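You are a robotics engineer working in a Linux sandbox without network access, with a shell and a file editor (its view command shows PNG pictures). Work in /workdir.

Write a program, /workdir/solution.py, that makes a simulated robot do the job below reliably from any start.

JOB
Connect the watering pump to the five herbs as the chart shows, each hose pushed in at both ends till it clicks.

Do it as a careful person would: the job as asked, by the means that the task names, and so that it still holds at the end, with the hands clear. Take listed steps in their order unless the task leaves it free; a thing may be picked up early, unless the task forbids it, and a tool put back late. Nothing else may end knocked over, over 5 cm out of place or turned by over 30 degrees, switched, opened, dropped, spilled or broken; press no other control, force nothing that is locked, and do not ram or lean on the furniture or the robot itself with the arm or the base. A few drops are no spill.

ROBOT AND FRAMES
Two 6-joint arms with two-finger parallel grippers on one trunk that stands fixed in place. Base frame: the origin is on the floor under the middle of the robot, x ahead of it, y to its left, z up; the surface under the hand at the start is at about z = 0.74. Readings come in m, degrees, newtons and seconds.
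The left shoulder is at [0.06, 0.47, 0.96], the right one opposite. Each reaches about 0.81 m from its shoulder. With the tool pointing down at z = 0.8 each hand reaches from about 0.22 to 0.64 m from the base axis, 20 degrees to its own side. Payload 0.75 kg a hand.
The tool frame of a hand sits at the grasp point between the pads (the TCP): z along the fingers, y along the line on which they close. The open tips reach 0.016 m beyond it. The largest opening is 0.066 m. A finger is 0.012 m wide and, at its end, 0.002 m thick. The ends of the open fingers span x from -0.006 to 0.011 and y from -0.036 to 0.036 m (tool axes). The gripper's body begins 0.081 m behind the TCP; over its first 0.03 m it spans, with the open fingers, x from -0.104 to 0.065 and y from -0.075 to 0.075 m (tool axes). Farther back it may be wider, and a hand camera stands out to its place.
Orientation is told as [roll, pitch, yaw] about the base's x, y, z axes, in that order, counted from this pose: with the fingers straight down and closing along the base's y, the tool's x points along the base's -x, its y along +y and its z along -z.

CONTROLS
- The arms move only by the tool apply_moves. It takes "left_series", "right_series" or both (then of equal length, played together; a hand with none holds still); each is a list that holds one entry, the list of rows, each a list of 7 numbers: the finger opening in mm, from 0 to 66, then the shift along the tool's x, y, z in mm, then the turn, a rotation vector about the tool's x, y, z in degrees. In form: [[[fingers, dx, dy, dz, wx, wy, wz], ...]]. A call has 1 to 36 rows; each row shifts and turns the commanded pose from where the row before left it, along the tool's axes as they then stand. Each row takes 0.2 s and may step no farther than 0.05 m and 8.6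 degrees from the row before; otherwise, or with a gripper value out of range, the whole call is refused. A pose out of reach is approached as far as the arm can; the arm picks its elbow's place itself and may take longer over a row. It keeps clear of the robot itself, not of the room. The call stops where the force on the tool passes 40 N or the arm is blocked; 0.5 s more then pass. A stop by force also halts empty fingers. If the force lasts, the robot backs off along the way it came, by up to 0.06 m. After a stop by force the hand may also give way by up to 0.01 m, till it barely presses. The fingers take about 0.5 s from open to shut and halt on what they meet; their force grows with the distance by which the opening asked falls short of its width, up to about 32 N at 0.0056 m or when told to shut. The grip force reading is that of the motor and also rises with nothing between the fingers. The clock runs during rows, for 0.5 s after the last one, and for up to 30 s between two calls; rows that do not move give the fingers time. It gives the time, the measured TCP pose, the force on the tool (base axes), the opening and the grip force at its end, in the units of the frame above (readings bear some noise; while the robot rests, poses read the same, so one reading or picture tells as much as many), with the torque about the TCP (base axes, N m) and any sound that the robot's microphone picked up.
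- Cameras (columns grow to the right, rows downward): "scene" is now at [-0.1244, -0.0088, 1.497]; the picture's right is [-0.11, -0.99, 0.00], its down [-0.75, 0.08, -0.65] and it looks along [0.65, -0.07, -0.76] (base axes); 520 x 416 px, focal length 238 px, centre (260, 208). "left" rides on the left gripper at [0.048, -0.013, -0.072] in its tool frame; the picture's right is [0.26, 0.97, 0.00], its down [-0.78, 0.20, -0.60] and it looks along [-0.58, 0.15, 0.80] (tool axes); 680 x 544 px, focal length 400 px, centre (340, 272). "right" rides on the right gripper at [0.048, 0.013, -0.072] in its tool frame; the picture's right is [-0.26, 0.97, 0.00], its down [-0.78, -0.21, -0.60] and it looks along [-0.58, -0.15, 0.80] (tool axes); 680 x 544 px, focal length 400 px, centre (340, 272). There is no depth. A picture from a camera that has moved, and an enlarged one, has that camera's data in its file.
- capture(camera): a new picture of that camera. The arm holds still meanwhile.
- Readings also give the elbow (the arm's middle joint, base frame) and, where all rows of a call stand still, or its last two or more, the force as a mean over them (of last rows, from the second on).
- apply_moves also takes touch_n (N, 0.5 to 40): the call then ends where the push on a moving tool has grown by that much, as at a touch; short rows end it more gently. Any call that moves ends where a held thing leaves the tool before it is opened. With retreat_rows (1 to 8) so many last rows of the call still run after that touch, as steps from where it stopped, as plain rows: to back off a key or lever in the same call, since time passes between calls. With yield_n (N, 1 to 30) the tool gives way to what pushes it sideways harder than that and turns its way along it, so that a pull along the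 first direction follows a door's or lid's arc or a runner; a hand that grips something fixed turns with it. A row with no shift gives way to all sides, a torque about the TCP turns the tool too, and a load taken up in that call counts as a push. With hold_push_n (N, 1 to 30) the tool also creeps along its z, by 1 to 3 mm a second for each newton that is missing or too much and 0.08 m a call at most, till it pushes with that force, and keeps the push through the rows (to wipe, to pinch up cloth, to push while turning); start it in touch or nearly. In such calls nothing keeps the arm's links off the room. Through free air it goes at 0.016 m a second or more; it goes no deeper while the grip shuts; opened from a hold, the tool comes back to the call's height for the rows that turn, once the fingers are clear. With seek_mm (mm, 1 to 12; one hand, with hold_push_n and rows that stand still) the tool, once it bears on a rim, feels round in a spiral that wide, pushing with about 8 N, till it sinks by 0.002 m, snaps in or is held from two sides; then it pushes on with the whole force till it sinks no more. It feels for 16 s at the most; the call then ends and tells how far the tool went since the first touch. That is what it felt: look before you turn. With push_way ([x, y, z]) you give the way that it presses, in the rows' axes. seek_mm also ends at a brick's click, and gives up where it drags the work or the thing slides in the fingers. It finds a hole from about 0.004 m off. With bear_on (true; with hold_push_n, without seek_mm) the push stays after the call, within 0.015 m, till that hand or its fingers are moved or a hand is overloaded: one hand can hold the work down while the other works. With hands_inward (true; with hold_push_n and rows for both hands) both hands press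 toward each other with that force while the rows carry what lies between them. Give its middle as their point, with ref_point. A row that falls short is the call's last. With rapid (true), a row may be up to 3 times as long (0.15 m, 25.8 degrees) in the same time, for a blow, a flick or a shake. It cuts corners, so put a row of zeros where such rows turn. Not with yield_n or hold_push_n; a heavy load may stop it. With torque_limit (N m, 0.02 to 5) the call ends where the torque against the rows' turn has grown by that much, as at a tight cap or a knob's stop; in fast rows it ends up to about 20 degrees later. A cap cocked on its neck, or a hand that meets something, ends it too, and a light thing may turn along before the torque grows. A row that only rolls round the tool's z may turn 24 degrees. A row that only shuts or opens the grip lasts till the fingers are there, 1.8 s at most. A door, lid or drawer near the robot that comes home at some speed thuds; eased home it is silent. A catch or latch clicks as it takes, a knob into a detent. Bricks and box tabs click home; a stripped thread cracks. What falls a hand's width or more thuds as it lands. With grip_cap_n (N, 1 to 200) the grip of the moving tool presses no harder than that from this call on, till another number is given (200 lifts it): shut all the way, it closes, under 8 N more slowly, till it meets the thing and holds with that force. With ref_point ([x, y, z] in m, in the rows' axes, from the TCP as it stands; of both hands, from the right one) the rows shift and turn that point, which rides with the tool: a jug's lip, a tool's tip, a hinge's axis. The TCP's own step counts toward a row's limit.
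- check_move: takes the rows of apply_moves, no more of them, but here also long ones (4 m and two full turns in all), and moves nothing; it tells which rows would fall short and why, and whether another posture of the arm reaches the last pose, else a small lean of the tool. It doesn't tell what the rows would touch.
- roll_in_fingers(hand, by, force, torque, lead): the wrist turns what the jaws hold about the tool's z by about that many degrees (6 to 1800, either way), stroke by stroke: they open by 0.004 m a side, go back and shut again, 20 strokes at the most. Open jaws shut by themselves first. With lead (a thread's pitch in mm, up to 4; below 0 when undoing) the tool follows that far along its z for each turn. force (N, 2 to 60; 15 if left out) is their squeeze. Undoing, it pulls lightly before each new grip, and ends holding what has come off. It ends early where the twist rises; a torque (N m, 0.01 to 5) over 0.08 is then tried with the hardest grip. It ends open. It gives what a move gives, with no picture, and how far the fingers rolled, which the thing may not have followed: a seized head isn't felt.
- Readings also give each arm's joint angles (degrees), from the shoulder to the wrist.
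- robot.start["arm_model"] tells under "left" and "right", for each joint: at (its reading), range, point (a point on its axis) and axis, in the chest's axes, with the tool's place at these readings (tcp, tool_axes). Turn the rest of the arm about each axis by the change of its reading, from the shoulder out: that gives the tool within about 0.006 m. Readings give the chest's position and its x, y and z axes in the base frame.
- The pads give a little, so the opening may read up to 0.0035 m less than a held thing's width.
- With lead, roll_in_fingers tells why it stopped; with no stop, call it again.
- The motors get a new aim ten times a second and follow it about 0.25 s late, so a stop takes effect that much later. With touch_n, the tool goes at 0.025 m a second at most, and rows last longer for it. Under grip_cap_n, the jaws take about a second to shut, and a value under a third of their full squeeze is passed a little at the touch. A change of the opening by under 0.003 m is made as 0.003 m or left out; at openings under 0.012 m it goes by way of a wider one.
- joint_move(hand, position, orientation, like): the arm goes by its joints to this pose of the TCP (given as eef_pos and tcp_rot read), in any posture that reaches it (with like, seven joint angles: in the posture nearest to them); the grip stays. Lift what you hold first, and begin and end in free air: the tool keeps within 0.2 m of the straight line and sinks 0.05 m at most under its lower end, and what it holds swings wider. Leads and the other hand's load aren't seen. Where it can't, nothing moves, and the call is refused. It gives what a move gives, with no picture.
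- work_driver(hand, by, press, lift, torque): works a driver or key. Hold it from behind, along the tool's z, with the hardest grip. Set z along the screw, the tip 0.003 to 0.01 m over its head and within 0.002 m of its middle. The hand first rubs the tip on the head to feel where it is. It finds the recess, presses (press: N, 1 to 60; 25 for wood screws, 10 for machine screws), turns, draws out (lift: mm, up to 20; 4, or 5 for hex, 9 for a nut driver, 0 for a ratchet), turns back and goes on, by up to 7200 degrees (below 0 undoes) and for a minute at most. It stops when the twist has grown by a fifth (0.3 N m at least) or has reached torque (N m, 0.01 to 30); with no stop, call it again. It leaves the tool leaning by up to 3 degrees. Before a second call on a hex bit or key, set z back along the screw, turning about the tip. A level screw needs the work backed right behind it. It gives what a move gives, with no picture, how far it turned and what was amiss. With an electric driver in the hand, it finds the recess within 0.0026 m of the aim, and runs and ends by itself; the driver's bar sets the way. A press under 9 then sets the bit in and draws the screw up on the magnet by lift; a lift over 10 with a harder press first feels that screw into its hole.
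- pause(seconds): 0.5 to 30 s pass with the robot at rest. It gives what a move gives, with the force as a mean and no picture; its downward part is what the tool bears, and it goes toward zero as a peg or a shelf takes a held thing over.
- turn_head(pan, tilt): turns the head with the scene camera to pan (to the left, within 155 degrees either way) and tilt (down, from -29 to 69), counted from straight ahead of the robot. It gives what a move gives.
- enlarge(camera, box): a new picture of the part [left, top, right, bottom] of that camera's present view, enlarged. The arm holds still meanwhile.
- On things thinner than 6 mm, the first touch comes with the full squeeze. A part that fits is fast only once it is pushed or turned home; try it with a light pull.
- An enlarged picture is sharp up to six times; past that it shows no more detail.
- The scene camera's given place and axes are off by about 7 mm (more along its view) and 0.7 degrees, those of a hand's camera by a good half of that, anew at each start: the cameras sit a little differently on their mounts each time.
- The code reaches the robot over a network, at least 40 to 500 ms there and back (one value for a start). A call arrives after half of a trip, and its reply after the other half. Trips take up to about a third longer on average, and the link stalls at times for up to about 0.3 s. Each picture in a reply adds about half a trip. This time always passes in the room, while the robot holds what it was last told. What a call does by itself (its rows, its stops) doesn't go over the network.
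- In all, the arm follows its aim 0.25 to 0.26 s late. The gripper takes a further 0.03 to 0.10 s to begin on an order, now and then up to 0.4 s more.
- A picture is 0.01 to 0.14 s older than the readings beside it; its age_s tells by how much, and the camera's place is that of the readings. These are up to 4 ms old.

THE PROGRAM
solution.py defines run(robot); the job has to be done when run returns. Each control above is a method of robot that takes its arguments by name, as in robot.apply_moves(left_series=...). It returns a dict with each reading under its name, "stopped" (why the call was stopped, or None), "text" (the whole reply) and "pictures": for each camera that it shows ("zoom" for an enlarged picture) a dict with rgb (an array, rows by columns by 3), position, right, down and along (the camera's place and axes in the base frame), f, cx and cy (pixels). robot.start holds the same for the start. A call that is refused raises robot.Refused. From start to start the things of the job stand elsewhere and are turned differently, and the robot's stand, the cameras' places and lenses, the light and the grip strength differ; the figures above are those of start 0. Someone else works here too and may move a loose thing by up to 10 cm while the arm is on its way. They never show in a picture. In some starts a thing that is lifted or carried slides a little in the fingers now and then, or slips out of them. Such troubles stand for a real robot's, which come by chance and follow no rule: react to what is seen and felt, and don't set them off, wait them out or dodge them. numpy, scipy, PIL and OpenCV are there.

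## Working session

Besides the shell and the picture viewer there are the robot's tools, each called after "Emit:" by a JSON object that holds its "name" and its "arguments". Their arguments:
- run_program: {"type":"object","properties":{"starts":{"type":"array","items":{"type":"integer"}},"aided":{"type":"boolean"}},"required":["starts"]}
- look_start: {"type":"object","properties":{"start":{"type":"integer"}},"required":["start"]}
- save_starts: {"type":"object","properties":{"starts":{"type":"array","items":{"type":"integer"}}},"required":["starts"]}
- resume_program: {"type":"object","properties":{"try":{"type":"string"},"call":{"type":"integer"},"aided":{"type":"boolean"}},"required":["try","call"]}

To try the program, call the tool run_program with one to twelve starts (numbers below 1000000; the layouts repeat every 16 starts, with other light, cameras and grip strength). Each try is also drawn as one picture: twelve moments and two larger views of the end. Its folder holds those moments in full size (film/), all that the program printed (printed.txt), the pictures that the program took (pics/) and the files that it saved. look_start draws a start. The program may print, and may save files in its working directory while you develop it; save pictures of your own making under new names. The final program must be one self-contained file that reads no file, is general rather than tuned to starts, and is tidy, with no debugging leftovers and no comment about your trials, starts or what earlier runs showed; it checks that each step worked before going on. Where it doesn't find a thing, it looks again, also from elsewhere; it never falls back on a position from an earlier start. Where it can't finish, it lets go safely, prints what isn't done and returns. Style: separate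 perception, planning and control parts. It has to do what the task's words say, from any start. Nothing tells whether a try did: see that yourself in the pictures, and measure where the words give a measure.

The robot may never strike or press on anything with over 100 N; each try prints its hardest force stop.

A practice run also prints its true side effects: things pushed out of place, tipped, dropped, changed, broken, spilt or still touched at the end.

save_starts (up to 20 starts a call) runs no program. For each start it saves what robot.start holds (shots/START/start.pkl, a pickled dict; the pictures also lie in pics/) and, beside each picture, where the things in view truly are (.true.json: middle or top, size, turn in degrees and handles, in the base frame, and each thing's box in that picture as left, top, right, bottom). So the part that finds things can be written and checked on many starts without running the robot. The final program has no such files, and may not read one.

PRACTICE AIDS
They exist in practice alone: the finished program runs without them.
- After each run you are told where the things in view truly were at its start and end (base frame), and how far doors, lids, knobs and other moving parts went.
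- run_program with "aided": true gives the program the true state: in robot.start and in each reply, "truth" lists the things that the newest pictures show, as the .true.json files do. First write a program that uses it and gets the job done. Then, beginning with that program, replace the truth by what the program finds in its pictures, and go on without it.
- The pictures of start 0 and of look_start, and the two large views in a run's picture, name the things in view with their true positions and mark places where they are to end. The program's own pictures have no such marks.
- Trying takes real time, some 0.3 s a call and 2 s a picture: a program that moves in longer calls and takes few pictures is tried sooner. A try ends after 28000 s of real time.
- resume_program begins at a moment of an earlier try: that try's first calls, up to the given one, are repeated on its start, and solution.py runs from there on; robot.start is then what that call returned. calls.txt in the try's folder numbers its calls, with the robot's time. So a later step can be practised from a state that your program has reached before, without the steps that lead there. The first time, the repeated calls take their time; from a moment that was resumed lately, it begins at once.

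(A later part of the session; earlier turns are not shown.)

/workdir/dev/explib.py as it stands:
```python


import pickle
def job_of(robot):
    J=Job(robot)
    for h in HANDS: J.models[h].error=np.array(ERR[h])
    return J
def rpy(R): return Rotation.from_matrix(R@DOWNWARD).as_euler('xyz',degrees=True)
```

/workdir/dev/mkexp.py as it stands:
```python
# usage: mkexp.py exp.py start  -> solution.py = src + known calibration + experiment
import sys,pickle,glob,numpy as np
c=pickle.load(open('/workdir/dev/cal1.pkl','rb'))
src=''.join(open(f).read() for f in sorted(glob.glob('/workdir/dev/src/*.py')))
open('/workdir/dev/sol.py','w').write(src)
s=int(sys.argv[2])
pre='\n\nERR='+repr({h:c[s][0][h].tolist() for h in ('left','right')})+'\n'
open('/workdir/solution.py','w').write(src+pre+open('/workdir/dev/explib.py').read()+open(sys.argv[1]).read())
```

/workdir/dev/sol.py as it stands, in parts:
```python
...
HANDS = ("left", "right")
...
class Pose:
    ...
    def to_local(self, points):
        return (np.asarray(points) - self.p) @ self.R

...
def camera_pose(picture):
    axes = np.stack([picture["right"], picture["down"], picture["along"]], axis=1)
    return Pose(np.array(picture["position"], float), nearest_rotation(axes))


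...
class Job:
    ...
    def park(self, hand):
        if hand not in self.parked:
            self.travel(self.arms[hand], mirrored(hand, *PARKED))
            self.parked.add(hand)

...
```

```bash
cd /workdir/dev; cat src/50_plugs.py; cat common.py; ls /workdir /workdir/runs | head -80
```

```text
# ==================================================== perception: plugs

HOSE_COLOURS = ("red", "blue", "yellow", "green", "black")
# The shares of red and green in the colours that are about.
TINTS = {"red": (0.64, 0.19), "blue": (0.21, 0.29), "yellow": (0.50, 0.405), "green": (0.22, 0.53),
         "grey": (0.36, 0.335), "wood": (0.45, 0.34)}


def tint_shares(rgb):
    """For each tint, how surely each pixel has it."""
    light = rgb.astype(np.float32) + 3.0
    red, green = np.moveaxis(light[..., :2] / light.sum(axis=-1, keepdims=True), -1, 0)
    far = np.array([(red - r) ** 2 + 2.5 * (green - g) ** 2 for r, g in TINTS.values()])
    near = np.exp((far.min(axis=0) - far) / 0.003)
    return dict(zip(TINTS, near / near.sum(axis=0)))


def colour_maps(view):
    """For each hose colour and for white, how surely each pixel of a view has it."""
    rgb = cv2.GaussianBlur(view.rgb, (0, 0), 0.6)
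    shares = tint_shares(rgb)
    level = rgb.max(axis=-1).astype(np.float32)
    bright = level / np.percentile(level[view.clear > 0], 65)
    lit = np.clip((level - 12) / 16, 0, 1)
    maps = {colour: shares[colour] * lit for colour in HOSE_COLOURS if colour in shares}
    brown = np.clip((0.62 - (rgb[..., 2] + np.float32(3)) / (level + 3)) / 0.2, 0, 1)
    maps["black"] = np.clip((0.6 - bright) / 0.25, 0, 1) * (1 - sum(maps.values())) * (1 - 0.6 * brown)
    maps["white"] = np.clip((bright - 0.4) / 0.2, 0, 1) * shares["grey"]
    return maps


def ring(along, radius, count):
    angles = 2 * np.pi * (np.arange(count) + 0.5) / count
    return np.stack([np.full(count, along), radius * np.cos(angles), radius * np.sin(angles)], axis=1)


# A plug in its own axes: x toward the tip, two of the body's eight flats facing along y.
CORNER_R = BODY_R / np.cos(np.pi / 8)
BODY = np.vstack([ring(BODY_HALF, CORNER_R, 8), ring(-BODY_HALF, CORNER_R, 8)])
CONE = np.vstack([ring(-BODY_HALF, CONE_R[0], 12), ring(CONE_END, CONE_R[1], 12)])
TIP = np.vstack([ring(BODY_HALF, TIP_R, 12), ring(TIP_END - 0.002, TIP_R, 12), ring(TIP_END, 0.6 * TIP_R, 12)])


def lying(place, yaw):
    """The pose of a level plug."""
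    return Pose(np.array(place, float), turn(yaw * UP))


class Outline:
    """Points on the outline of a plug in a view, with the outward direction in the picture at each."""

    def __init__(self, view, pose, spacing=0.0015):
        scale = view.f / view.camera.to_local(pose.p)[2]
        from_behind = pose.to_local(view.camera.p)[0] < BODY_HALF
        hulls = []
        for part in (BODY, CONE, TIP):
            pixels = view.project(pose.to_world(part))
            order = cv2.convexHull(pixels.astype(np.float32), clockwise=False, returnPoints=False).ravel()
            side = np.roll(pixels[order], -1, axis=0) - pixels[order]
            hulls.append((part[order], pixels[order], side, unit(side[:, ::-1] * [1, -1])))
        hidden_by = ([1] if from_behind else [1, 2], [0], [0])
        points, normals, on_tip = [], [], []
        for index, (corners, pixels, side, outward) in enumerate(hulls):
            ends = np.r_[0, np.cumsum(np.linalg.norm(side, axis=1))]
            stops = np.arange(0.5 * spacing * scale, ends[-1], spacing * scale)
            edge = np.searchsorted(ends, stops) - 1
            share = ((stops - ends[edge]) / np.diff(ends)[edge])[:, None]
            found = corners[edge] + share * (np.roll(corners, -1, axis=0) - corners)[edge]
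            shown = found[:, 0] > CONE_END + 1e-5
            at = pixels[edge] + share * side[edge]
            for other in hidden_by[index]:
                shown &= np.einsum("nek,ek->ne", at[:, None] - hulls[other][1], hulls[other][3]).max(axis=1) > 0
            points.append(found[shown])
            normals.append(outward[edge][shown])
            on_tip.append(np.full(shown.sum(), index == 2))
        self.points, self.normals, self.on_tip = map(np.concatenate, (points, normals, on_tip))
        self.scale = scale

    def contrast(self, view, colour, pose, shifts, reach):
        """For each shift of the pose, how much more of the plug's colours lies just inside than just outside."""
        pixels = view.project(pose.to_world(self.points) + shifts[:, None])
        step = self.normals * max(reach * self.scale, 1.5)
        gain = np.zeros(pixels.shape[:2], np.float32)
        for name, chosen in ((colour, ~self.on_tip), ("white", self.on_tip)):
            if chosen.any():
                image, at = view.colours[name], pixels[:, chosen]
                gain[:, chosen] = read(image, at - step[chosen]) - read(image, at + step[chosen])
        free = read(view.clear, pixels - step) * read(view.clear, pixels + step)
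        return (gain * free).mean(axis=1)


@dataclass(eq=False)
class Plug:
    colour: str
    pose: Pose
    quality: float

    @property
    def axis(self):
        return self.pose.R[:, 0]


def fit_lying_plug(view, colour, place):
    """The plug of this colour that lies about at this place."""
    def tried(pose, turns_deg, step, count, reach):
        shifts = grid(range(-count, count + 1), range(-count, count + 1), [0]) * step
        found = []
        for angle in np.radians(turns_deg):
            turned = Pose(pose.p, turn(angle * UP) @ pose.R)
            scores = Outline(view, turned).contrast(view, colour, turned, shifts, reach)
            found.append(Plug(colour, turned.shifted(shifts[scores.argmax()]), float(scores.max())))
        return sorted(found, key=lambda plug: -plug.quality)

    rough = tried(lying(place, 0.0), np.arange(24) * 15.0, 0.002, 4, 0.0022)
    if rough[0].quality < 0.3:
        return rough[0]
    reverse = next(plug for plug in rough if plug.axis @ rough[0].axis < 0)
    better = max((tried(plug.pose, np.arange(-3, 4) * 4.0, 0.001, 3, 0.0013)[0] for plug in (rough[0], reverse)),
                 key=lambda plug: plug.quality)
    return tried(better.pose, np.arange(-2, 3) * 1.5, 0.0004, 2, 0.001)[0]


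def find_plugs(view, floor, colours=HOSE_COLOURS):
    """The plugs that a view shows lying where `floor` (a test for places) allows them."""
    sheet = table_sheet(TABLE_Z + BODY_R, 0.002)
    steep = unit(view.camera.p - sheet.points)[..., 2] > 0.4
    allowed = floor(sheet.points) & steep
    core, plugs = disc(5) / np.float32(disc(5).sum()), []
    for colour in colours:
        flat = view.sample(view.colours[colour] * view.clear, sheet.points)
        strength = cv2.filter2D(flat, -1, core) - cv2.blur(flat, (19, 19))
        strength = cv2.GaussianBlur(strength, (0, 0), 1.5) * allowed
        peaks = np.argwhere((strength == cv2.dilate(strength, disc(13))) & (strength > 0.38))
        for peak in sorted(peaks, key=lambda at: -strength[tuple(at)])[:4]:
            plug = fit_lying_plug(view, colour, sheet.at(peak[::-1]))
            if plug.quality > 0.48:
                plugs.append(plug)
    return plugs


def plug_edges(view, pose, spacing):
    """Points (plug axes) on the outline of a plug and on the near rim of its body, with the normals in the picture."""
    outline, eye = Outline(view, pose, spacing), pose.to_local(view.camera.p)
    points, normals = [outline.points], [outline.normals]
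    corners = ring(np.sign(eye[0]) * BODY_HALF, CORNER_R, 8)
    for first, last in zip(corners, np.roll(corners, -1, axis=0)) if abs(eye[0]) > BODY_HALF else ():
        if unit((first + last)[1:]) @ eye[1:] > BODY_R:
            points.append(np.linspace(first, last, int(np.linalg.norm(last - first) / spacing) + 2)[1:-1])
            side = np.diff(view.project(pose.to_world([first, last])), axis=0)
            normals.append(np.repeat(unit(side[:, ::-1] * [1, -1]), len(points[-1]), axis=0))
    return np.vstack(points), np.vstack(normals)


def edge_strength(view, pixels, normals, reach):
    """From zero to one, how much the picture changes across edges at a grid of pixels."""
    change = read(view.shades, pixels + reach * normals) - read(view.shades, pixels - reach * normals)
    change = np.linalg.norm(change, axis=-1)
    return change / (change + 0.25)


def nudged(pose, step):
    """A pose shifted along its own axes and turned about them."""
    return pose @ Pose(step[:3], turn(step[3:]))


def track_plug(view, pose, spread, free=None):
    """Move a plug's pose, by about this spread in its own axes, onto the nearest edges; also gives how well they fit."""
    scale, total = view.f / view.camera.to_local(pose.p)[2], np.zeros(6)
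    for reach in np.maximum(scale * np.array([0.0014, 0.0009, 0.0006, 0.0005]), 2.5):
        points, normals = plug_edges(view, pose, 0.0007)
        pixels = view.project(pose.to_world(points))
        offsets = np.linspace(-reach, reach, 25)
        across = pixels[:, None] + offsets[:, None] * normals[:, None]
        strength = edge_strength(view, across, normals[:, None], 1.0)
        best = (strength * (1 - 0.5 * (offsets / reach) ** 2)).argmax(axis=1)
        around = np.clip(best[:, None] + np.arange(-2, 3), 0, 24)
        best = np.take_along_axis(around, np.take_along_axis(strength, around, 1).argmax(axis=1)[:, None], 1)[:, 0]
        weight = (strength.max(axis=1) - strength.min(axis=1)) * (np.abs(best - 12) < 12)
        if free is not None:
            weight *= read(free, across).min(axis=1)
        moves = np.stack([((view.project(nudged(pose, step).to_world(points)) - pixels) * normals).sum(axis=1) * 1e3
                          for step in 1e-3 * np.diag(spread)], axis=1)
        step = np.zeros(6)
        for _ in range(6):
            trust = weight / (1 + ((offsets[best] - moves @ step) / (0.3 * reach)) ** 2)
            step = np.linalg.solve(moves.T * trust @ moves / 3 + np.eye(6), moves.T * trust @ offsets[best] / 3 - total)
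        pose, total = nudged(pose, step * spread), total + step
    return pose, float(np.mean(weight / (1 + ((offsets[best] - moves @ step) / 0.8) ** 2)))


def fit_held_plug(view, colour, expected):
    """The plug between the fingers, with its pose in the tool's axes; it can slide along the pads and pivot."""
    shifts = grid(range(-12, 13), [0], range(-12, 13)) * 0.0008
    rough = []
    for angle in np.radians(np.arange(-6, 7) * 5.0):
        pose = view.tool @ Pose(expected.p, turn(angle * LEFT) @ expected.R)
        points, normals = plug_edges(view, pose, 0.0015)
        pixels = view.project(pose.to_world(points) + (shifts @ view.tool.R.T)[:, None])
        scores = edge_strength(view, pixels, normals, 2.5).mean(axis=1)
        rough.append((scores.max(), pose.shifted(view.tool.R @ shifts[scores.argmax()])))
    starts = [view.tool @ expected] + [pose for _, pose in sorted(rough, key=lambda option: -option[0])[:3]]
    spread = np.array([0.003, 0.0002, 0.003, 0.05, 0.15, 0.003])
    fits = [track_plug(view, pose, spread) for pose in starts]
    pose, quality = max([(fits[0][0], 1.1 * fits[0][1])] + fits[1:], key=lambda fit: fit[1])
    held = view.tool.inverse() @ pose
    axis = unit(held.R[:, 0] * [1, 0, 1])
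    side = np.sign(expected.R[1, 1]) * LEFT
    return Plug(colour, Pose(held.p * [1, 0, 1], np.stack([axis, side, np.cross(axis, side)], axis=1)), quality)


def beside_plug(view, held):
    """One where a view shows neither the fingers nor the plug that they hold."""
    free = view.clear.copy()
    for part in (BODY, TIP):
        hull = cv2.convexHull(view.project((view.tool @ held).to_world(part)).astype(np.float32))
        cv2.fillConvexPoly(free, np.round(hull).astype(np.int32), 0)
    return cv2.erode(free, disc(5))


def plugs_in(view, bench):
    """The loose plugs in a view; those in the sockets are left out."""
    seated = [(colour, unit(socket.plug_pose(SEATED_DEPTH).p - view.camera.p)) for socket, colour in bench.seated.items()]
    return [plug for plug in find_plugs(view, bench.floor)
            if not any(colour == plug.colour and np.linalg.norm(np.cross(ray, plug.pose.p - view.camera.p)) < 0.02
                       for colour, ray in seated)]
import sys,time; sys.path.insert(0,'/workdir/dev')
from sol import *; from data import *
np.set_printoptions(precision=2,suppress=True,linewidth=200)
CAL=pickle.load(open('/workdir/dev/cal1.pkl','rb'))
def load(s):
    D=survey(s); models={h:ArmModel(D['start'],h) for h in HANDS}
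    for h in HANDS: models[h].error=CAL[s][0][h]
    V=[View(models[e['cam']],e['pic'],np.radians(e['r'][e['cam']+'_joint angles'])[JOINTS]) for e in D['log']]
    for v in V: v.clear=cv2.erode((~CAL[s][1][v.model.hand]).astype(np.uint8),disc(7))
    return D,models,V
def save(im,name='m.png'): cv2.imwrite('/workdir/dev/'+name,im[...,::-1] if im.ndim==3 else im)
/workdir:
dev
pics
runs
shots
solution.py
start0

/workdir/runs:
002_start1
003_start0
004_start0
005_start0
006_start13
006_start15
006_start2
007_start0
007_start1
007_start10
007_start11
007_start12
007_start3
007_start4
007_start5
007_start6
007_start7
007_start8
007_start9
008_start14
009_start0
010_start0
011_start0
012_start0
013_start0
014_start0
015_start0
016_start0
017_start0
018_start0
019_start0
020_start0
```

```bash
cd /workdir/runs/017_start0; ls; ls film; wc -l out.txt; grep -v "glide" out.txt | cut -c1-190 | head -150
```

```text
calls.txt
film
film.png
held.pkl
out.txt
pics
printed.txt
solution.py
00_0s.png
01_48s.png
02_145s.png
03_227s.png
04_351s.png
05_538s.png
06_817s.png
07_1006s.png
08_1240s.png
09_1526s.png
10_2084s.png
11_2389s.png
1319 out.txt
slack [0.1 0.6 0.9 0.2 0.2 0.2]
slack [0.4 1.  0.7 0.2 0.2 0. ]
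calibration 0.3953300924939454 0.12460651418087436
sockets 5 5 [480.9   4.8 780. ] plugs 10
locate red [ 442.6 -215.   748. ] [('red', 443, -215, 0.89), ('yel', 339, -361, 0.6), ('bla', 396, -298, 0.6)]
PLAN red [ 483.4 -190.   780. ] [ 443.  -215.6  748. ] Grasp(hand='right', tilt_deg=27, roll_deg=18, backward=False) t 29.9 76.5
pick sees [-0.4  0.4  0. ] yaw -91.5 q 0.90 | truth-est [-4.6 -5.8  0. ] yaw 19.0 tilt 90
pick sees [ 0.4 -0.6  0. ] yaw -92.5 q 0.90 | truth-est [-5.  -5.2  0. ] yaw 19.0 tilt 90
down [ 0.7  0.1 -0.8]
grip 0.0156 x 2.5 z 15.1 tilt 27.0
held x 2.0 z 15.6 tilt 27.0 q 0.51 w 0.0156 | truth-est [-3.9 -5.3  0. ] yaw -105.0 tilt 90 pitch -0.2
roll 0 cost 0.0
held x 2.3 z 15.7 tilt 23.0 q 0.48 w 0.0156 | truth-est [-4.1 -3.7  0.7] yaw 92.0 tilt 90 pitch 4.2
sight None fused [0. 0. 0.]
held x 2.2 z 15.2 tilt 26.0 q 0.55 w 0.0156 | truth-est [-4.1 -4.5 -0.5] yaw 79.0 tilt 87 pitch -2.7
sight [0.  0.  0.8] fused [ 0.7 -0.1  0.4]
held x 2.2 z 15.2 tilt 26.0 q 0.55 w 0.0156 | truth-est [-4.  -4.7  0.3] yaw 86.0 tilt 89 pitch -0.4
sight [0.7 0.1 0.6] fused [0.8 0.1 0.4]
  enter [ 1.  -0.2  0.3] [-4.7, -3.9, 1.7]
  enter [2.8 0.4 0.1] [-6.9, -4.2, 2.7]
  enter [4.2 0.5 0.1] [-8.1, -2.3, 2.3]
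  push 4 [4.4 0.4 0. ] [-9.5, -3.2, 0.2] []
  push 8 [6.2 0.5 0. ] [-10.4, -4.2, -0.3] []
  push 12 [ 8.   0.4 -0.2] [-16.4, -5.0, 1.3] []
  push 16 [ 8.9  0.5 -0.3] [-20.8, -4.6, 0.1] []
  push 20 [11.   0.8 -0.3] [-20.4, -2.4, -2.5] []
  push 24 [13.2  0.8 -0.4] [-25.5, -4.2, -3.6] ['heard: snap']
  relaxed [13.  -0.1  0.3] [-2.3, -1.2, -0.1] ['heard: snap']
DONE red
locate red [350.  309.2 740. ] [('red', 341, 283, 0.89), ('yel', 304, 190, 0.82), ('gre', 257, 240, 0.68), ('bla', 390, 251, 0.6)]
PLAN red [479.9  76.9 780. ] [341.6 283.6 748. ] Grasp(hand='left', tilt_deg=27, roll_deg=0, backward=False) t 138.9 137.1
pick sees [ 0.6 -0.4  0. ] yaw 84.5 q 0.96 | truth-est [ 2.8 -1.2  0. ] yaw -5.0 tilt 90
pick sees [-0.4  0.6  0. ] yaw 86.0 q 0.95 | truth-est [ 3.2 -1.8  0. ] yaw -5.0 tilt 90
down [ 0.  -0.3 -0.3]
grip 0.0147 x 3.8 z 10.7 tilt 27.0
held x 4.7 z 10.2 tilt 29.0 q 0.59 w 0.0147 | truth-est [ 1.8 -1.1  0.4] yaw 167.0 tilt 90 pitch -2.2
roll 0 cost 0.5
held x 4.3 z 11.4 tilt 29.0 q 0.43 w 0.0147 | truth-est [ 1.2 -3.7  0.9] yaw 5.0 tilt 93 pitch 0.5
sight None fused [0. 0. 0.]
held x 3.9 z 11.6 tilt 28.0 q 0.51 w 0.0147 | truth-est [ 0.7 -4.1  0.5] yaw 1.0 tilt 93 pitch 1.3
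sight [-0.   0.3 -0.1] fused [-0.1  0.2 -0. ]
held x 3.5 z 12.8 tilt 27.0 q 0.40 w 0.0147 | truth-est [-0.1 -4.6  2.3] yaw 17.0 tilt 91 pitch 0.7
sight [-0.1  0.2 -0.2] fused [-0.2  0.2 -0.1]
  enter [-3.   0.6 -3. ] [-3.6, 3.2, 1.7]
  enter [-1.5  0.4 -5.1] [-5.7, 6.5, 1.6]
  enter [ 1.   2.7 -4.7] [-6.7, 5.7, 2.5]
held x 4.2 z 11.2 tilt 28.0 q 0.46 w 0.0147 | truth-est [ 1.5 -4.5  0.4] yaw -36.0 tilt 90 pitch -1.0
sight None fused [0. 0. 0.]
held x 3.5 z 12.4 tilt 28.0 q 0.43 w 0.0147 | truth-est [-0.1 -3.8  1.7] yaw -12.0 tilt 92 pitch 0.2
sight [0.  0.  0.2] fused [0.1 0.1 0. ]
held x 4.2 z 11.2 tilt 28.0 q 0.51 w 0.0147 | truth-est [ 1.9 -4.5  0.4] yaw 7.0 tilt 92 pitch 0.2
sight [0.1 0.  0.1] fused [0.1 0.1 0.1]
  enter [-0.5 -2.2 -0.7] [-7.0, 7.5, 2.8]
  enter [-0.6 -3.7 -1.6] [-9.0, 8.3, 1.9]
  enter [-0.7 -3.6 -1.6] [-13.4, 8.7, 1.8]
held x 4.2 z 11.0 tilt 28.0 q 0.43 w 0.0147 | truth-est [ 1.1 -4.1  0.6] yaw 19.0 tilt 91 pitch 0.1
sight None fused [0. 0. 0.]
held x 3.8 z 12.2 tilt 28.0 q 0.44 w 0.0147 | truth-est [ 0.5 -4.   1.4] yaw -17.0 tilt 91 pitch 0.1
sight [-0.   0.1  0.3] fused [0.2 0.1 0.1]
held x 4.1 z 11.4 tilt 28.0 q 0.50 w 0.0147 | truth-est [ 1.  -4.5  0.5] yaw -1.0 tilt 92 pitch 0.2
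sight [0.2 0.  0.1] fused [0.2 0.1 0.1]
  enter [-0.1  0.3 -0.3] [-5.2, 6.4, 1.9]
  enter [ 1.5 -0.  -0. ] [-8.1, 7.0, 3.5]
  enter [2.5 0.4 0.1] [-8.8, 6.9, 1.8]
held x 4.2 z 11.3 tilt 28.0 q 0.44 w 0.0147 | truth-est [ 1.3 -4.5  0.9] yaw 6.0 tilt 91 pitch -0.2
sight None fused [0. 0. 0.]
held x 4.0 z 11.8 tilt 28.0 q 0.51 w 0.0147 | truth-est [ 0.6 -4.7  1.1] yaw -18.0 tilt 92 pitch 0.5
sight [ 0.   0.2 -0. ] fused [0.1 0.1 0. ]
held x 4.1 z 11.4 tilt 28.0 q 0.50 w 0.0147 | truth-est [ 1.4 -4.6  1. ] yaw 1.0 tilt 91 pitch -0.0
sight [ 0.1 -0.1  0.1] fused [ 0.1 -0.   0.1]
  enter [-0.6 -0.1 -0.2] [-5.7, 6.1, 2.5]
  enter [ 0.9 -1.7 -1.5] [-6.4, 5.7, 1.0]
  enter [ 2.  -1.9 -1.6] [-9.0, 4.3, 1.0]
held x 4.2 z 10.6 tilt 28.0 q 0.44 w 0.0147 | truth-est [ 2.1 -3.8  0.7] yaw 1.0 tilt 91 pitch -0.0
sight None fused [0. 0. 0.]
held x 4.2 z 10.8 tilt 28.0 q 0.50 w 0.0147 | truth-est [ 1.7 -4.5  0.6] yaw -8.0 tilt 92 pitch 0.2
sight [0.  0.2 0.2] fused [0.1 0.1 0.1]
held x 4.2 z 11.3 tilt 29.0 q 0.51 w 0.0147 | truth-est [ 1.2 -4.6  0.9] yaw 11.0 tilt 91 pitch -0.9
sight [0.1 0.2 0. ] fused [0.1 0.1 0.1]
  enter [-0.4 -1.9  0.2] [-6.6, 6.5, 2.1]
  enter [-0.7 -3.9 -0.8] [-8.6, 7.8, 2.7]
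  enter [-0.6 -4.5 -1.2] [-10.0, 3.1, 2.7]
held x 4.2 z 11.4 tilt 28.0 q 0.45 w 0.0147 | truth-est [ 1.2 -4.2  0.9] yaw 10.0 tilt 92 pitch 1.1
sight None fused [0. 0. 0.]
held x 4.2 z 11.2 tilt 28.0 q 0.50 w 0.0147 | truth-est [ 1.7 -4.3  0.6] yaw -21.0 tilt 92 pitch 0.6
sight [0.  0.2 0.2] fused [0.1 0.2 0.1]
held x 3.5 z 12.4 tilt 28.0 q 0.44 w 0.0147 | truth-est [ 0.5 -4.7  1.8] yaw -4.0 tilt 91 pitch -0.5
sight [ 0.1  0.1 -0.1] fused [0.1 0.1 0. ]
  enter [ 0.2  0.6 -1.4] [-5.5, 5.9, 1.0]
  enter [ 0.3 -0.5 -3. ] [-8.9, 8.1, 1.6]
  enter [ 0.4 -0.5 -3.1] [-11.6, 7.8, 2.0]
held x 4.2 z 11.2 tilt 28.0 q 0.44 w 0.0147 | truth-est [ 1.6 -3.6  0.8] yaw 20.0 tilt 91 pitch -0.1
sight None fused [0. 0. 0.]
held x 3.5 z 12.4 tilt 28.0 q 0.43 w 0.0147 | truth-est [-0.1 -4.4  1.5] yaw -12.0 tilt 92 pitch 0.3
sight [ 0.   0.2 -0. ] fused [-0.   0.1  0. ]
held x 4.5 z 10.9 tilt 29.0 q 0.49 w 0.0147 | truth-est [ 1.4 -4.7  0.5] yaw -9.0 tilt 92 pitch -0.8
sight [-0.   0.  -0.2] fused [-0.1  0.1 -0. ]
  enter [-1.  -1.7 -1.6] [-6.6, 7.1, 2.9]
  enter [-1.  -3.5 -3. ] [-8.1, 6.5, 1.5]
  enter [-0.9 -3.7 -3.2] [-11.2, 5.8, 2.5]
SETBACK the red plug does not go in
locate red [341.8 283.8 748. ] [('blu', 211, 318, 0.52), ('yel', 291, 164, 0.84), ('bla', 389, 251, 0.59)]
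locate red [341.8 283.8 748. ] [('blu', 212, 318, 0.69), ('gre', 257, 238, 0.8), ('bla', 390, 251, 0.6)]
locate red [400. 225. 740.] [('bla', 390, 250, 0.62), ('bla', 607, 393, 0.5)]
locate red [400. 375. 740.] []
locate red [250. 225. 740.] [('blu', 212, 318, 0.88), ('blu', 212, 318, 0.88), ('yel', 291, 164, 0.8), ('gre', 258, 238, 0.81), ('bla', 388, 250, 0.56)]
locate red [250. 375. 740.] [('blu', 212, 317, 0.87)]
locate red [400.  75. 740.] [('red', 414, 86, 0.91), ('yel', 291, 163, 0.64), ('gre', 258, 238, 0.61), ('gre', 258, 238, 0.62)]
PLAN red [479.9  76.9 780. ] [414.4  86.4 748. ] Grasp(hand='left', tilt_deg=27, roll_deg=0, backward=False) t 336.0 137.1
pick sees [0. 0. 0.] yaw -2.5 q 0.97 | truth-est [ 1.6 -4.4  0. ] yaw -8.0 tilt 90
pick sees [0. 0. 0.] yaw -2.5 q 0.97 | truth-est [ 1.6 -4.4  0. ] yaw -8.0 tilt 90
down [ 0.6 -0.3 -1.1]
grip 0.0147 x 4.2 z 9.8 tilt 27.0
held x 4.2 z 11.0 tilt 28.0 q 0.46 w 0.0147 | truth-est [ 1.3 -3.8  1.3] yaw 80.0 tilt 90 pitch -1.0
roll 0 cost 0.2
held x 4.2 z 11.2 tilt 28.0 q 0.41 w 0.0147 | truth-est [ 0.6 -4.1  1.4] yaw 1.0 tilt 91 pitch 0.4
sight None fused [0. 0. 0.]
held x 4.3 z 11.2 tilt 29.0 q 0.49 w 0.0147 | truth-est [ 0.7 -4.1  1.3] yaw 28.0 tilt 91 pitch -1.0
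sight [ 0.   0.3 -0.3] fused [-0.3  0.3 -0.2]
held x 3.9 z 11.4 tilt 29.0 q 0.47 w 0.0147 | truth-est [ 0.7 -4.9  1. ] yaw 16.0 tilt 92 pitch 0.0
sight [-0.3  0.2  0.1] fused [-0.1  0.2 -0.1]
  enter [ 0.4  1.3 -0.2] [-4.4, 5.5, 1.9]
  enter [ 2.1  0.  -1.8] [-5.1, 6.1, 0.8]
  enter [ 2.9 -0.  -1.9] [-8.2, 4.7, -0.1]
held x 4.1 z 10.7 tilt 29.0 q 0.42 w 0.0147 | truth-est [ 0.7 -4.2  1.1] yaw 20.0 tilt 92 pitch 0.3
sight None fused [0. 0. 0.]
held x 3.7 z 11.9 tilt 28.0 q 0.42 w 0.0147 | truth-est [-0.3 -3.8  1.6] yaw 3.0 tilt 92 pitch 1.2
sight [0.  0.  0.1] fused [0.1 0.1 0. ]
held x 4.8 z 10.4 tilt 30.0 q 0.47 w 0.0147 | truth-est [ 1.6 -4.6  0.6] yaw 30.0 tilt 91 pitch -2.0
sight [ 0.1  0.  -0.3] fused [-0.1  0.  -0.1]
  enter [-0.6 -2.4  0.9] [-6.2, 6.1, 0.8]
  enter [-0.6 -4.  -0.7] [-8.1, 7.8, 2.8]
  enter [-0.4 -4.4 -1. ] [-11.3, 5.3, 2.8]
held x 4.5 z 10.8 tilt 29.0 q 0.42 w 0.0147 | truth-est [ 1.7 -3.6  0.7] yaw 11.0 tilt 93 pitch 1.1
sight None fused [0. 0. 0.]
held x 4.5 z 10.9 tilt 29.0 q 0.50 w 0.0147 | truth-est [ 1.4 -3.9  1. ] yaw -2.0 tilt 92 pitch 0.3
sight [-0.  -0.   0.2] fused [0.1 0.  0.1]
held x 4.1 z 11.1 tilt 29.0 q 0.49 w 0.0147 | truth-est [ 1.  -4.7  1.1] yaw 19.0 tilt 91 pitch -0.2
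sight [ 0.1  0.1 -0.3] fused [-0.1  0.1 -0.1]
  enter [-0.5  1.1 -1.8] [-1.3, 2.3, 1.4]
  enter [-1.1  1.9 -5.7] [-4.5, 4.8, 2.4]
  enter [ 0.1  2.2 -5.6] [-8.4, 6.2, 0.5]
held x 4.6 z 10.7 tilt 30.0 q 0.41 w 0.0147 | truth-est [ 1.5 -4.4  1.4] yaw 12.0 tilt 92 pitch -1.1
sight None fused [0. 0. 0.]
held x 3.8 z 11.9 tilt 29.0 q 0.42 w 0.0147 | truth-est [ 0.3 -4.6  1.4] yaw -6.0 tilt 93 pitch 1.4
sight None fused [0. 0. 0.]
held x 4.8 z 10.0 tilt 30.0 q 0.50 w 0.0147 | truth-est [ 2.3 -4.1  1. ] yaw 25.0 tilt 92 pitch -1.1
sight [ 0.   0.2 -0.2] fused [-0.1  0.1 -0.1]
  enter [-2.2 -0.2  0.4] [-3.2, 4.2, 0.5]
  enter [-1.2 -2.7  2.6] [-6.6, 5.8, 2.0]
```

```bash
cd /workdir; ls runs/007_start0 runs/007_start0/pics | head -60; cat dev/data.py; cat runs/020_start0/out.txt | head -60
```

```text
runs/007_start0:
calls.txt
film
film.png
log.pkl
pics
printed.txt
solution.py

runs/007_start0/pics:
000_left.json
000_left.png
000_right.json
000_right.png
000_scene.json
000_scene.png
003_left.json
003_left.png
006_left.json
006_left.png
008_left.json
008_left.png
011_left.json
011_left.png
013_left.json
013_left.png
016_left.json
016_left.png
018_left.json
018_left.png
020_left.json
020_left.png
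024_right.json
024_right.png
027_right.json
027_right.png
029_right.json
029_right.png
032_right.json
032_right.png
034_right.json
034_right.png
037_right.json
037_right.png
039_right.json
039_right.png
042_right.json
042_right.png
import glob,pickle,numpy as np
def survey(s):
    d=[x for x in glob.glob(f'/workdir/runs/00[678]_start{s}')][0]
    D=pickle.load(open(d+'/log.pkl','rb')); D['start']=pickle.load(open(f'/workdir/shots/{s}/start.pkl','rb')); return D
def truth_plugs(D):
    out={}
    for e in D['log']:
        for t in e['truth'] or []:
            if 'plug' in t['name']: out[(t['name'].split()[0],tuple(t['centre']))]=t
    return out
slack [0.26, 1.35, 0.82, 0.47, 0.44, 0.27]
l 0.07 [ 2.7 -3.4] [-1.7 -2.4] [ 1.4 -0.8] [0.3 0.4] [-0.  -0.6] [-1.4 -0.6] [-0.1  0.1] [ 0.1 -0.1] x 0.9 5.1
l 0.0 [1.4 0.9] [-3.  -0.1] [ 0.7 -0.9] [-0.3  0.1] [-1.  -1.2] [ 1.2 -0.9] [-0.   1.3] [-1.   1.6] x 1.1 5.0
l 0.2 [ 2.7 -3.9] [ 0.1 -6.5] [-1.3  0.2] [-0.5 -0.5] [0.2 0.3] [-0.5 -0. ] [-0.3  0.5] [-1.1  0.1] x 0.6 3.6
l 0.4 [ 3.  -1.1] [-1.4 -0.1] [-0.5  0.1] [ 0.5 -0.9] [-1.1 -0. ] [0.  0.1] [-0.3  0.3] [0.5 0.8] x 1.1 4.7
l 0.3 [0.7 0.7] [-1.9  0.2] [ 0.3 -1.7] [-0.8  0.5] [ 1.8 -0.2] [-0.4  0.4] [-0.3 -0.9] [-0.9  0. ] x -0.2 4.0
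l 0.49 [ 1.7 -1. ] [-0.9 -1.9] [-1.   0.3] [-0.2 -0.5] [0.1 0.2] [-0.3 -0.5] [ 0.  -0.2] [-0.5 -0.2] x 1.5 4.8
l 0.035 [-0.1 -0.6] [-1.6  0.6] [ 1.3 -0.4] [0.4 0. ] [-0.1 -0. ] [ 0.4 -1.4] [-0.2 -0.2] [-0.2 -0.8] x -1.0 4.6
l 0.12 [ 4.  -3.6] [-3.   0.4] [0.6 0.3] [-0.5 -1. ] [ 1.3 -0.8] [-0.5  0.9] [-1.3  0.3] [-1.7  0.8] x 1.6 5.8
slack [0.46, 1.4, 0.98, 0.28, 0.05, 0.31]
r 0.07 [-3.3 -4.4] [ 2.8 -3.1] [-0.4  0.7] [-0.   0.3] [0.8 0.2] [-0.4 -0. ] [-0.3  0.4] [0.5 0.2] x 0.7 4.8
r 0.0 [ 0.3 -2.1] [0.9 0.5] [-0.1  0.8] [ 0.6 -0.7] [ 0.5 -0.1] [-0.6  0. ] [0.9 0. ] [1.3 0.9] x 0.4 4.0
r 0.2 [-4.7 -4. ] [ 0.1 -4. ] [-0.4 -0.3] [-0.7 -0.2] [1.  0.1] [-0.   0.2] [0.4 0.1] [1.  0.5] x 0.4 5.6
r 0.4 [-3.3  2.1] [4.5 2.3] [-2.7  0.9] [1.5 0.2] [ 0.2 -0. ] [ 1.1 -0.6] [-0.9 -0.4] [-1.  -1.3] x 0.0 4.4
r 0.3 [-2.5  1.3] [ 2.1 -1. ] [ 0.3 -0.7] [ 1.1 -0.7] [-0.5 -0.1] [-0.2  0.2] [-1.8  1.1] [-1.2  0.8] x 0.2 3.8
r 0.49 [-1.8 -0. ] [ 2.2 -1.7] [-1.1  0.2] [-0.3  0.3] [ 0.6 -0.9] [ 0.3 -0.2] [ 0.  -0.1] [ 0.3 -0. ] x 0.1 4.4
r 0.035 [-1.1 -2.1] [ 0.2 -0.9] [ 0.6 -1.1] [ 0.4 -0.3] [ 0.6 -0.1] [-0.4  0.7] [0.1 0.2] [-0.1 -0.2] x 0.8 4.9
r 0.12 [-5.6 -2.2] [ 0.8 -0.4] [ 1.3 -0.2] [ 0.1 -0.6] [-0.1 -0.6] [ 0.  -0.1] [1.2 0.2] [ 1.6 -0. ] x 1.3 5.6
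rms [0.74, 0.85, 0.63] mean [-0.36, -0.16, 0.18]
```

View /workdir/runs/017_start0/film.png

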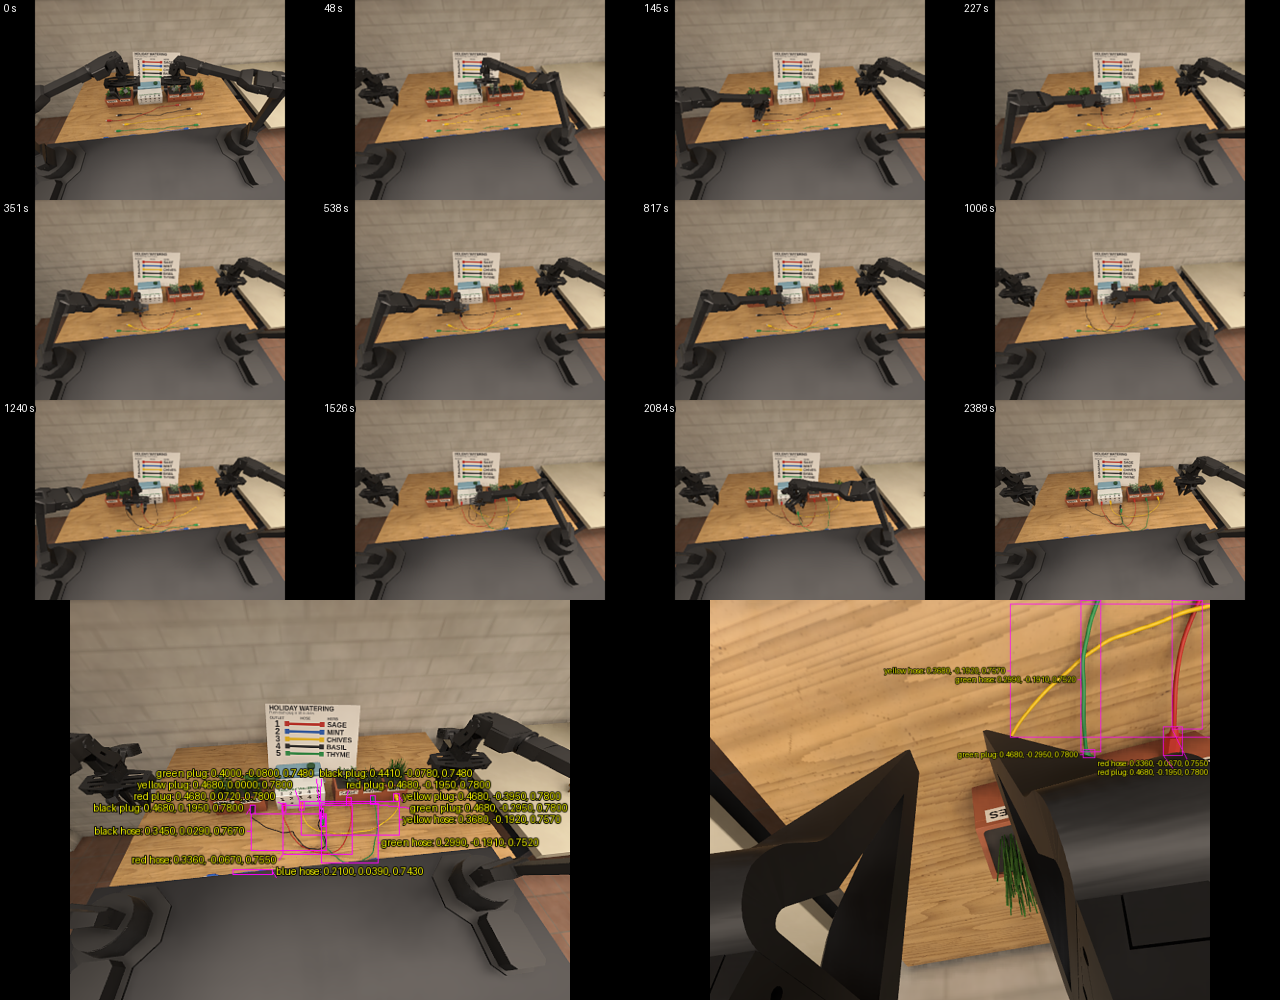

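```bash
cd /workdir/dev; cat > e2.py <<'EOF'


def run(robot):
    J=Job(robot)
    for h in HANDS: J.park(h)
    out={}
    pic=robot.capture(camera="scene")["pictures"]["scene"]
    out['scene']=pic
    cam=camera_pose(pic)
    loc=cam.to_local(np.array([0.76,0.0,0.88])); u=np.array([pic['cx'],pic['cy']])+pic['f']*loc[:2]/loc[2]
    box=[int(u[0]-80),int(u[1]-50),int(u[0]+80),int(u[1]+78)]
    r=robot.enlarge(camera="scene",box=box)
    out['zoom']=r["pictures"]["zoom"]; out['box']=box
    print(r['text'][:300], out['zoom']['rgb'].shape, out['zoom']['f'], out['zoom']['cx'], out['zoom']['cy'])
    pickle.dump(out,open('chart.pkl','wb'))
EOF
python mkexp.py e2.py 0
```

```text
(no output)
```

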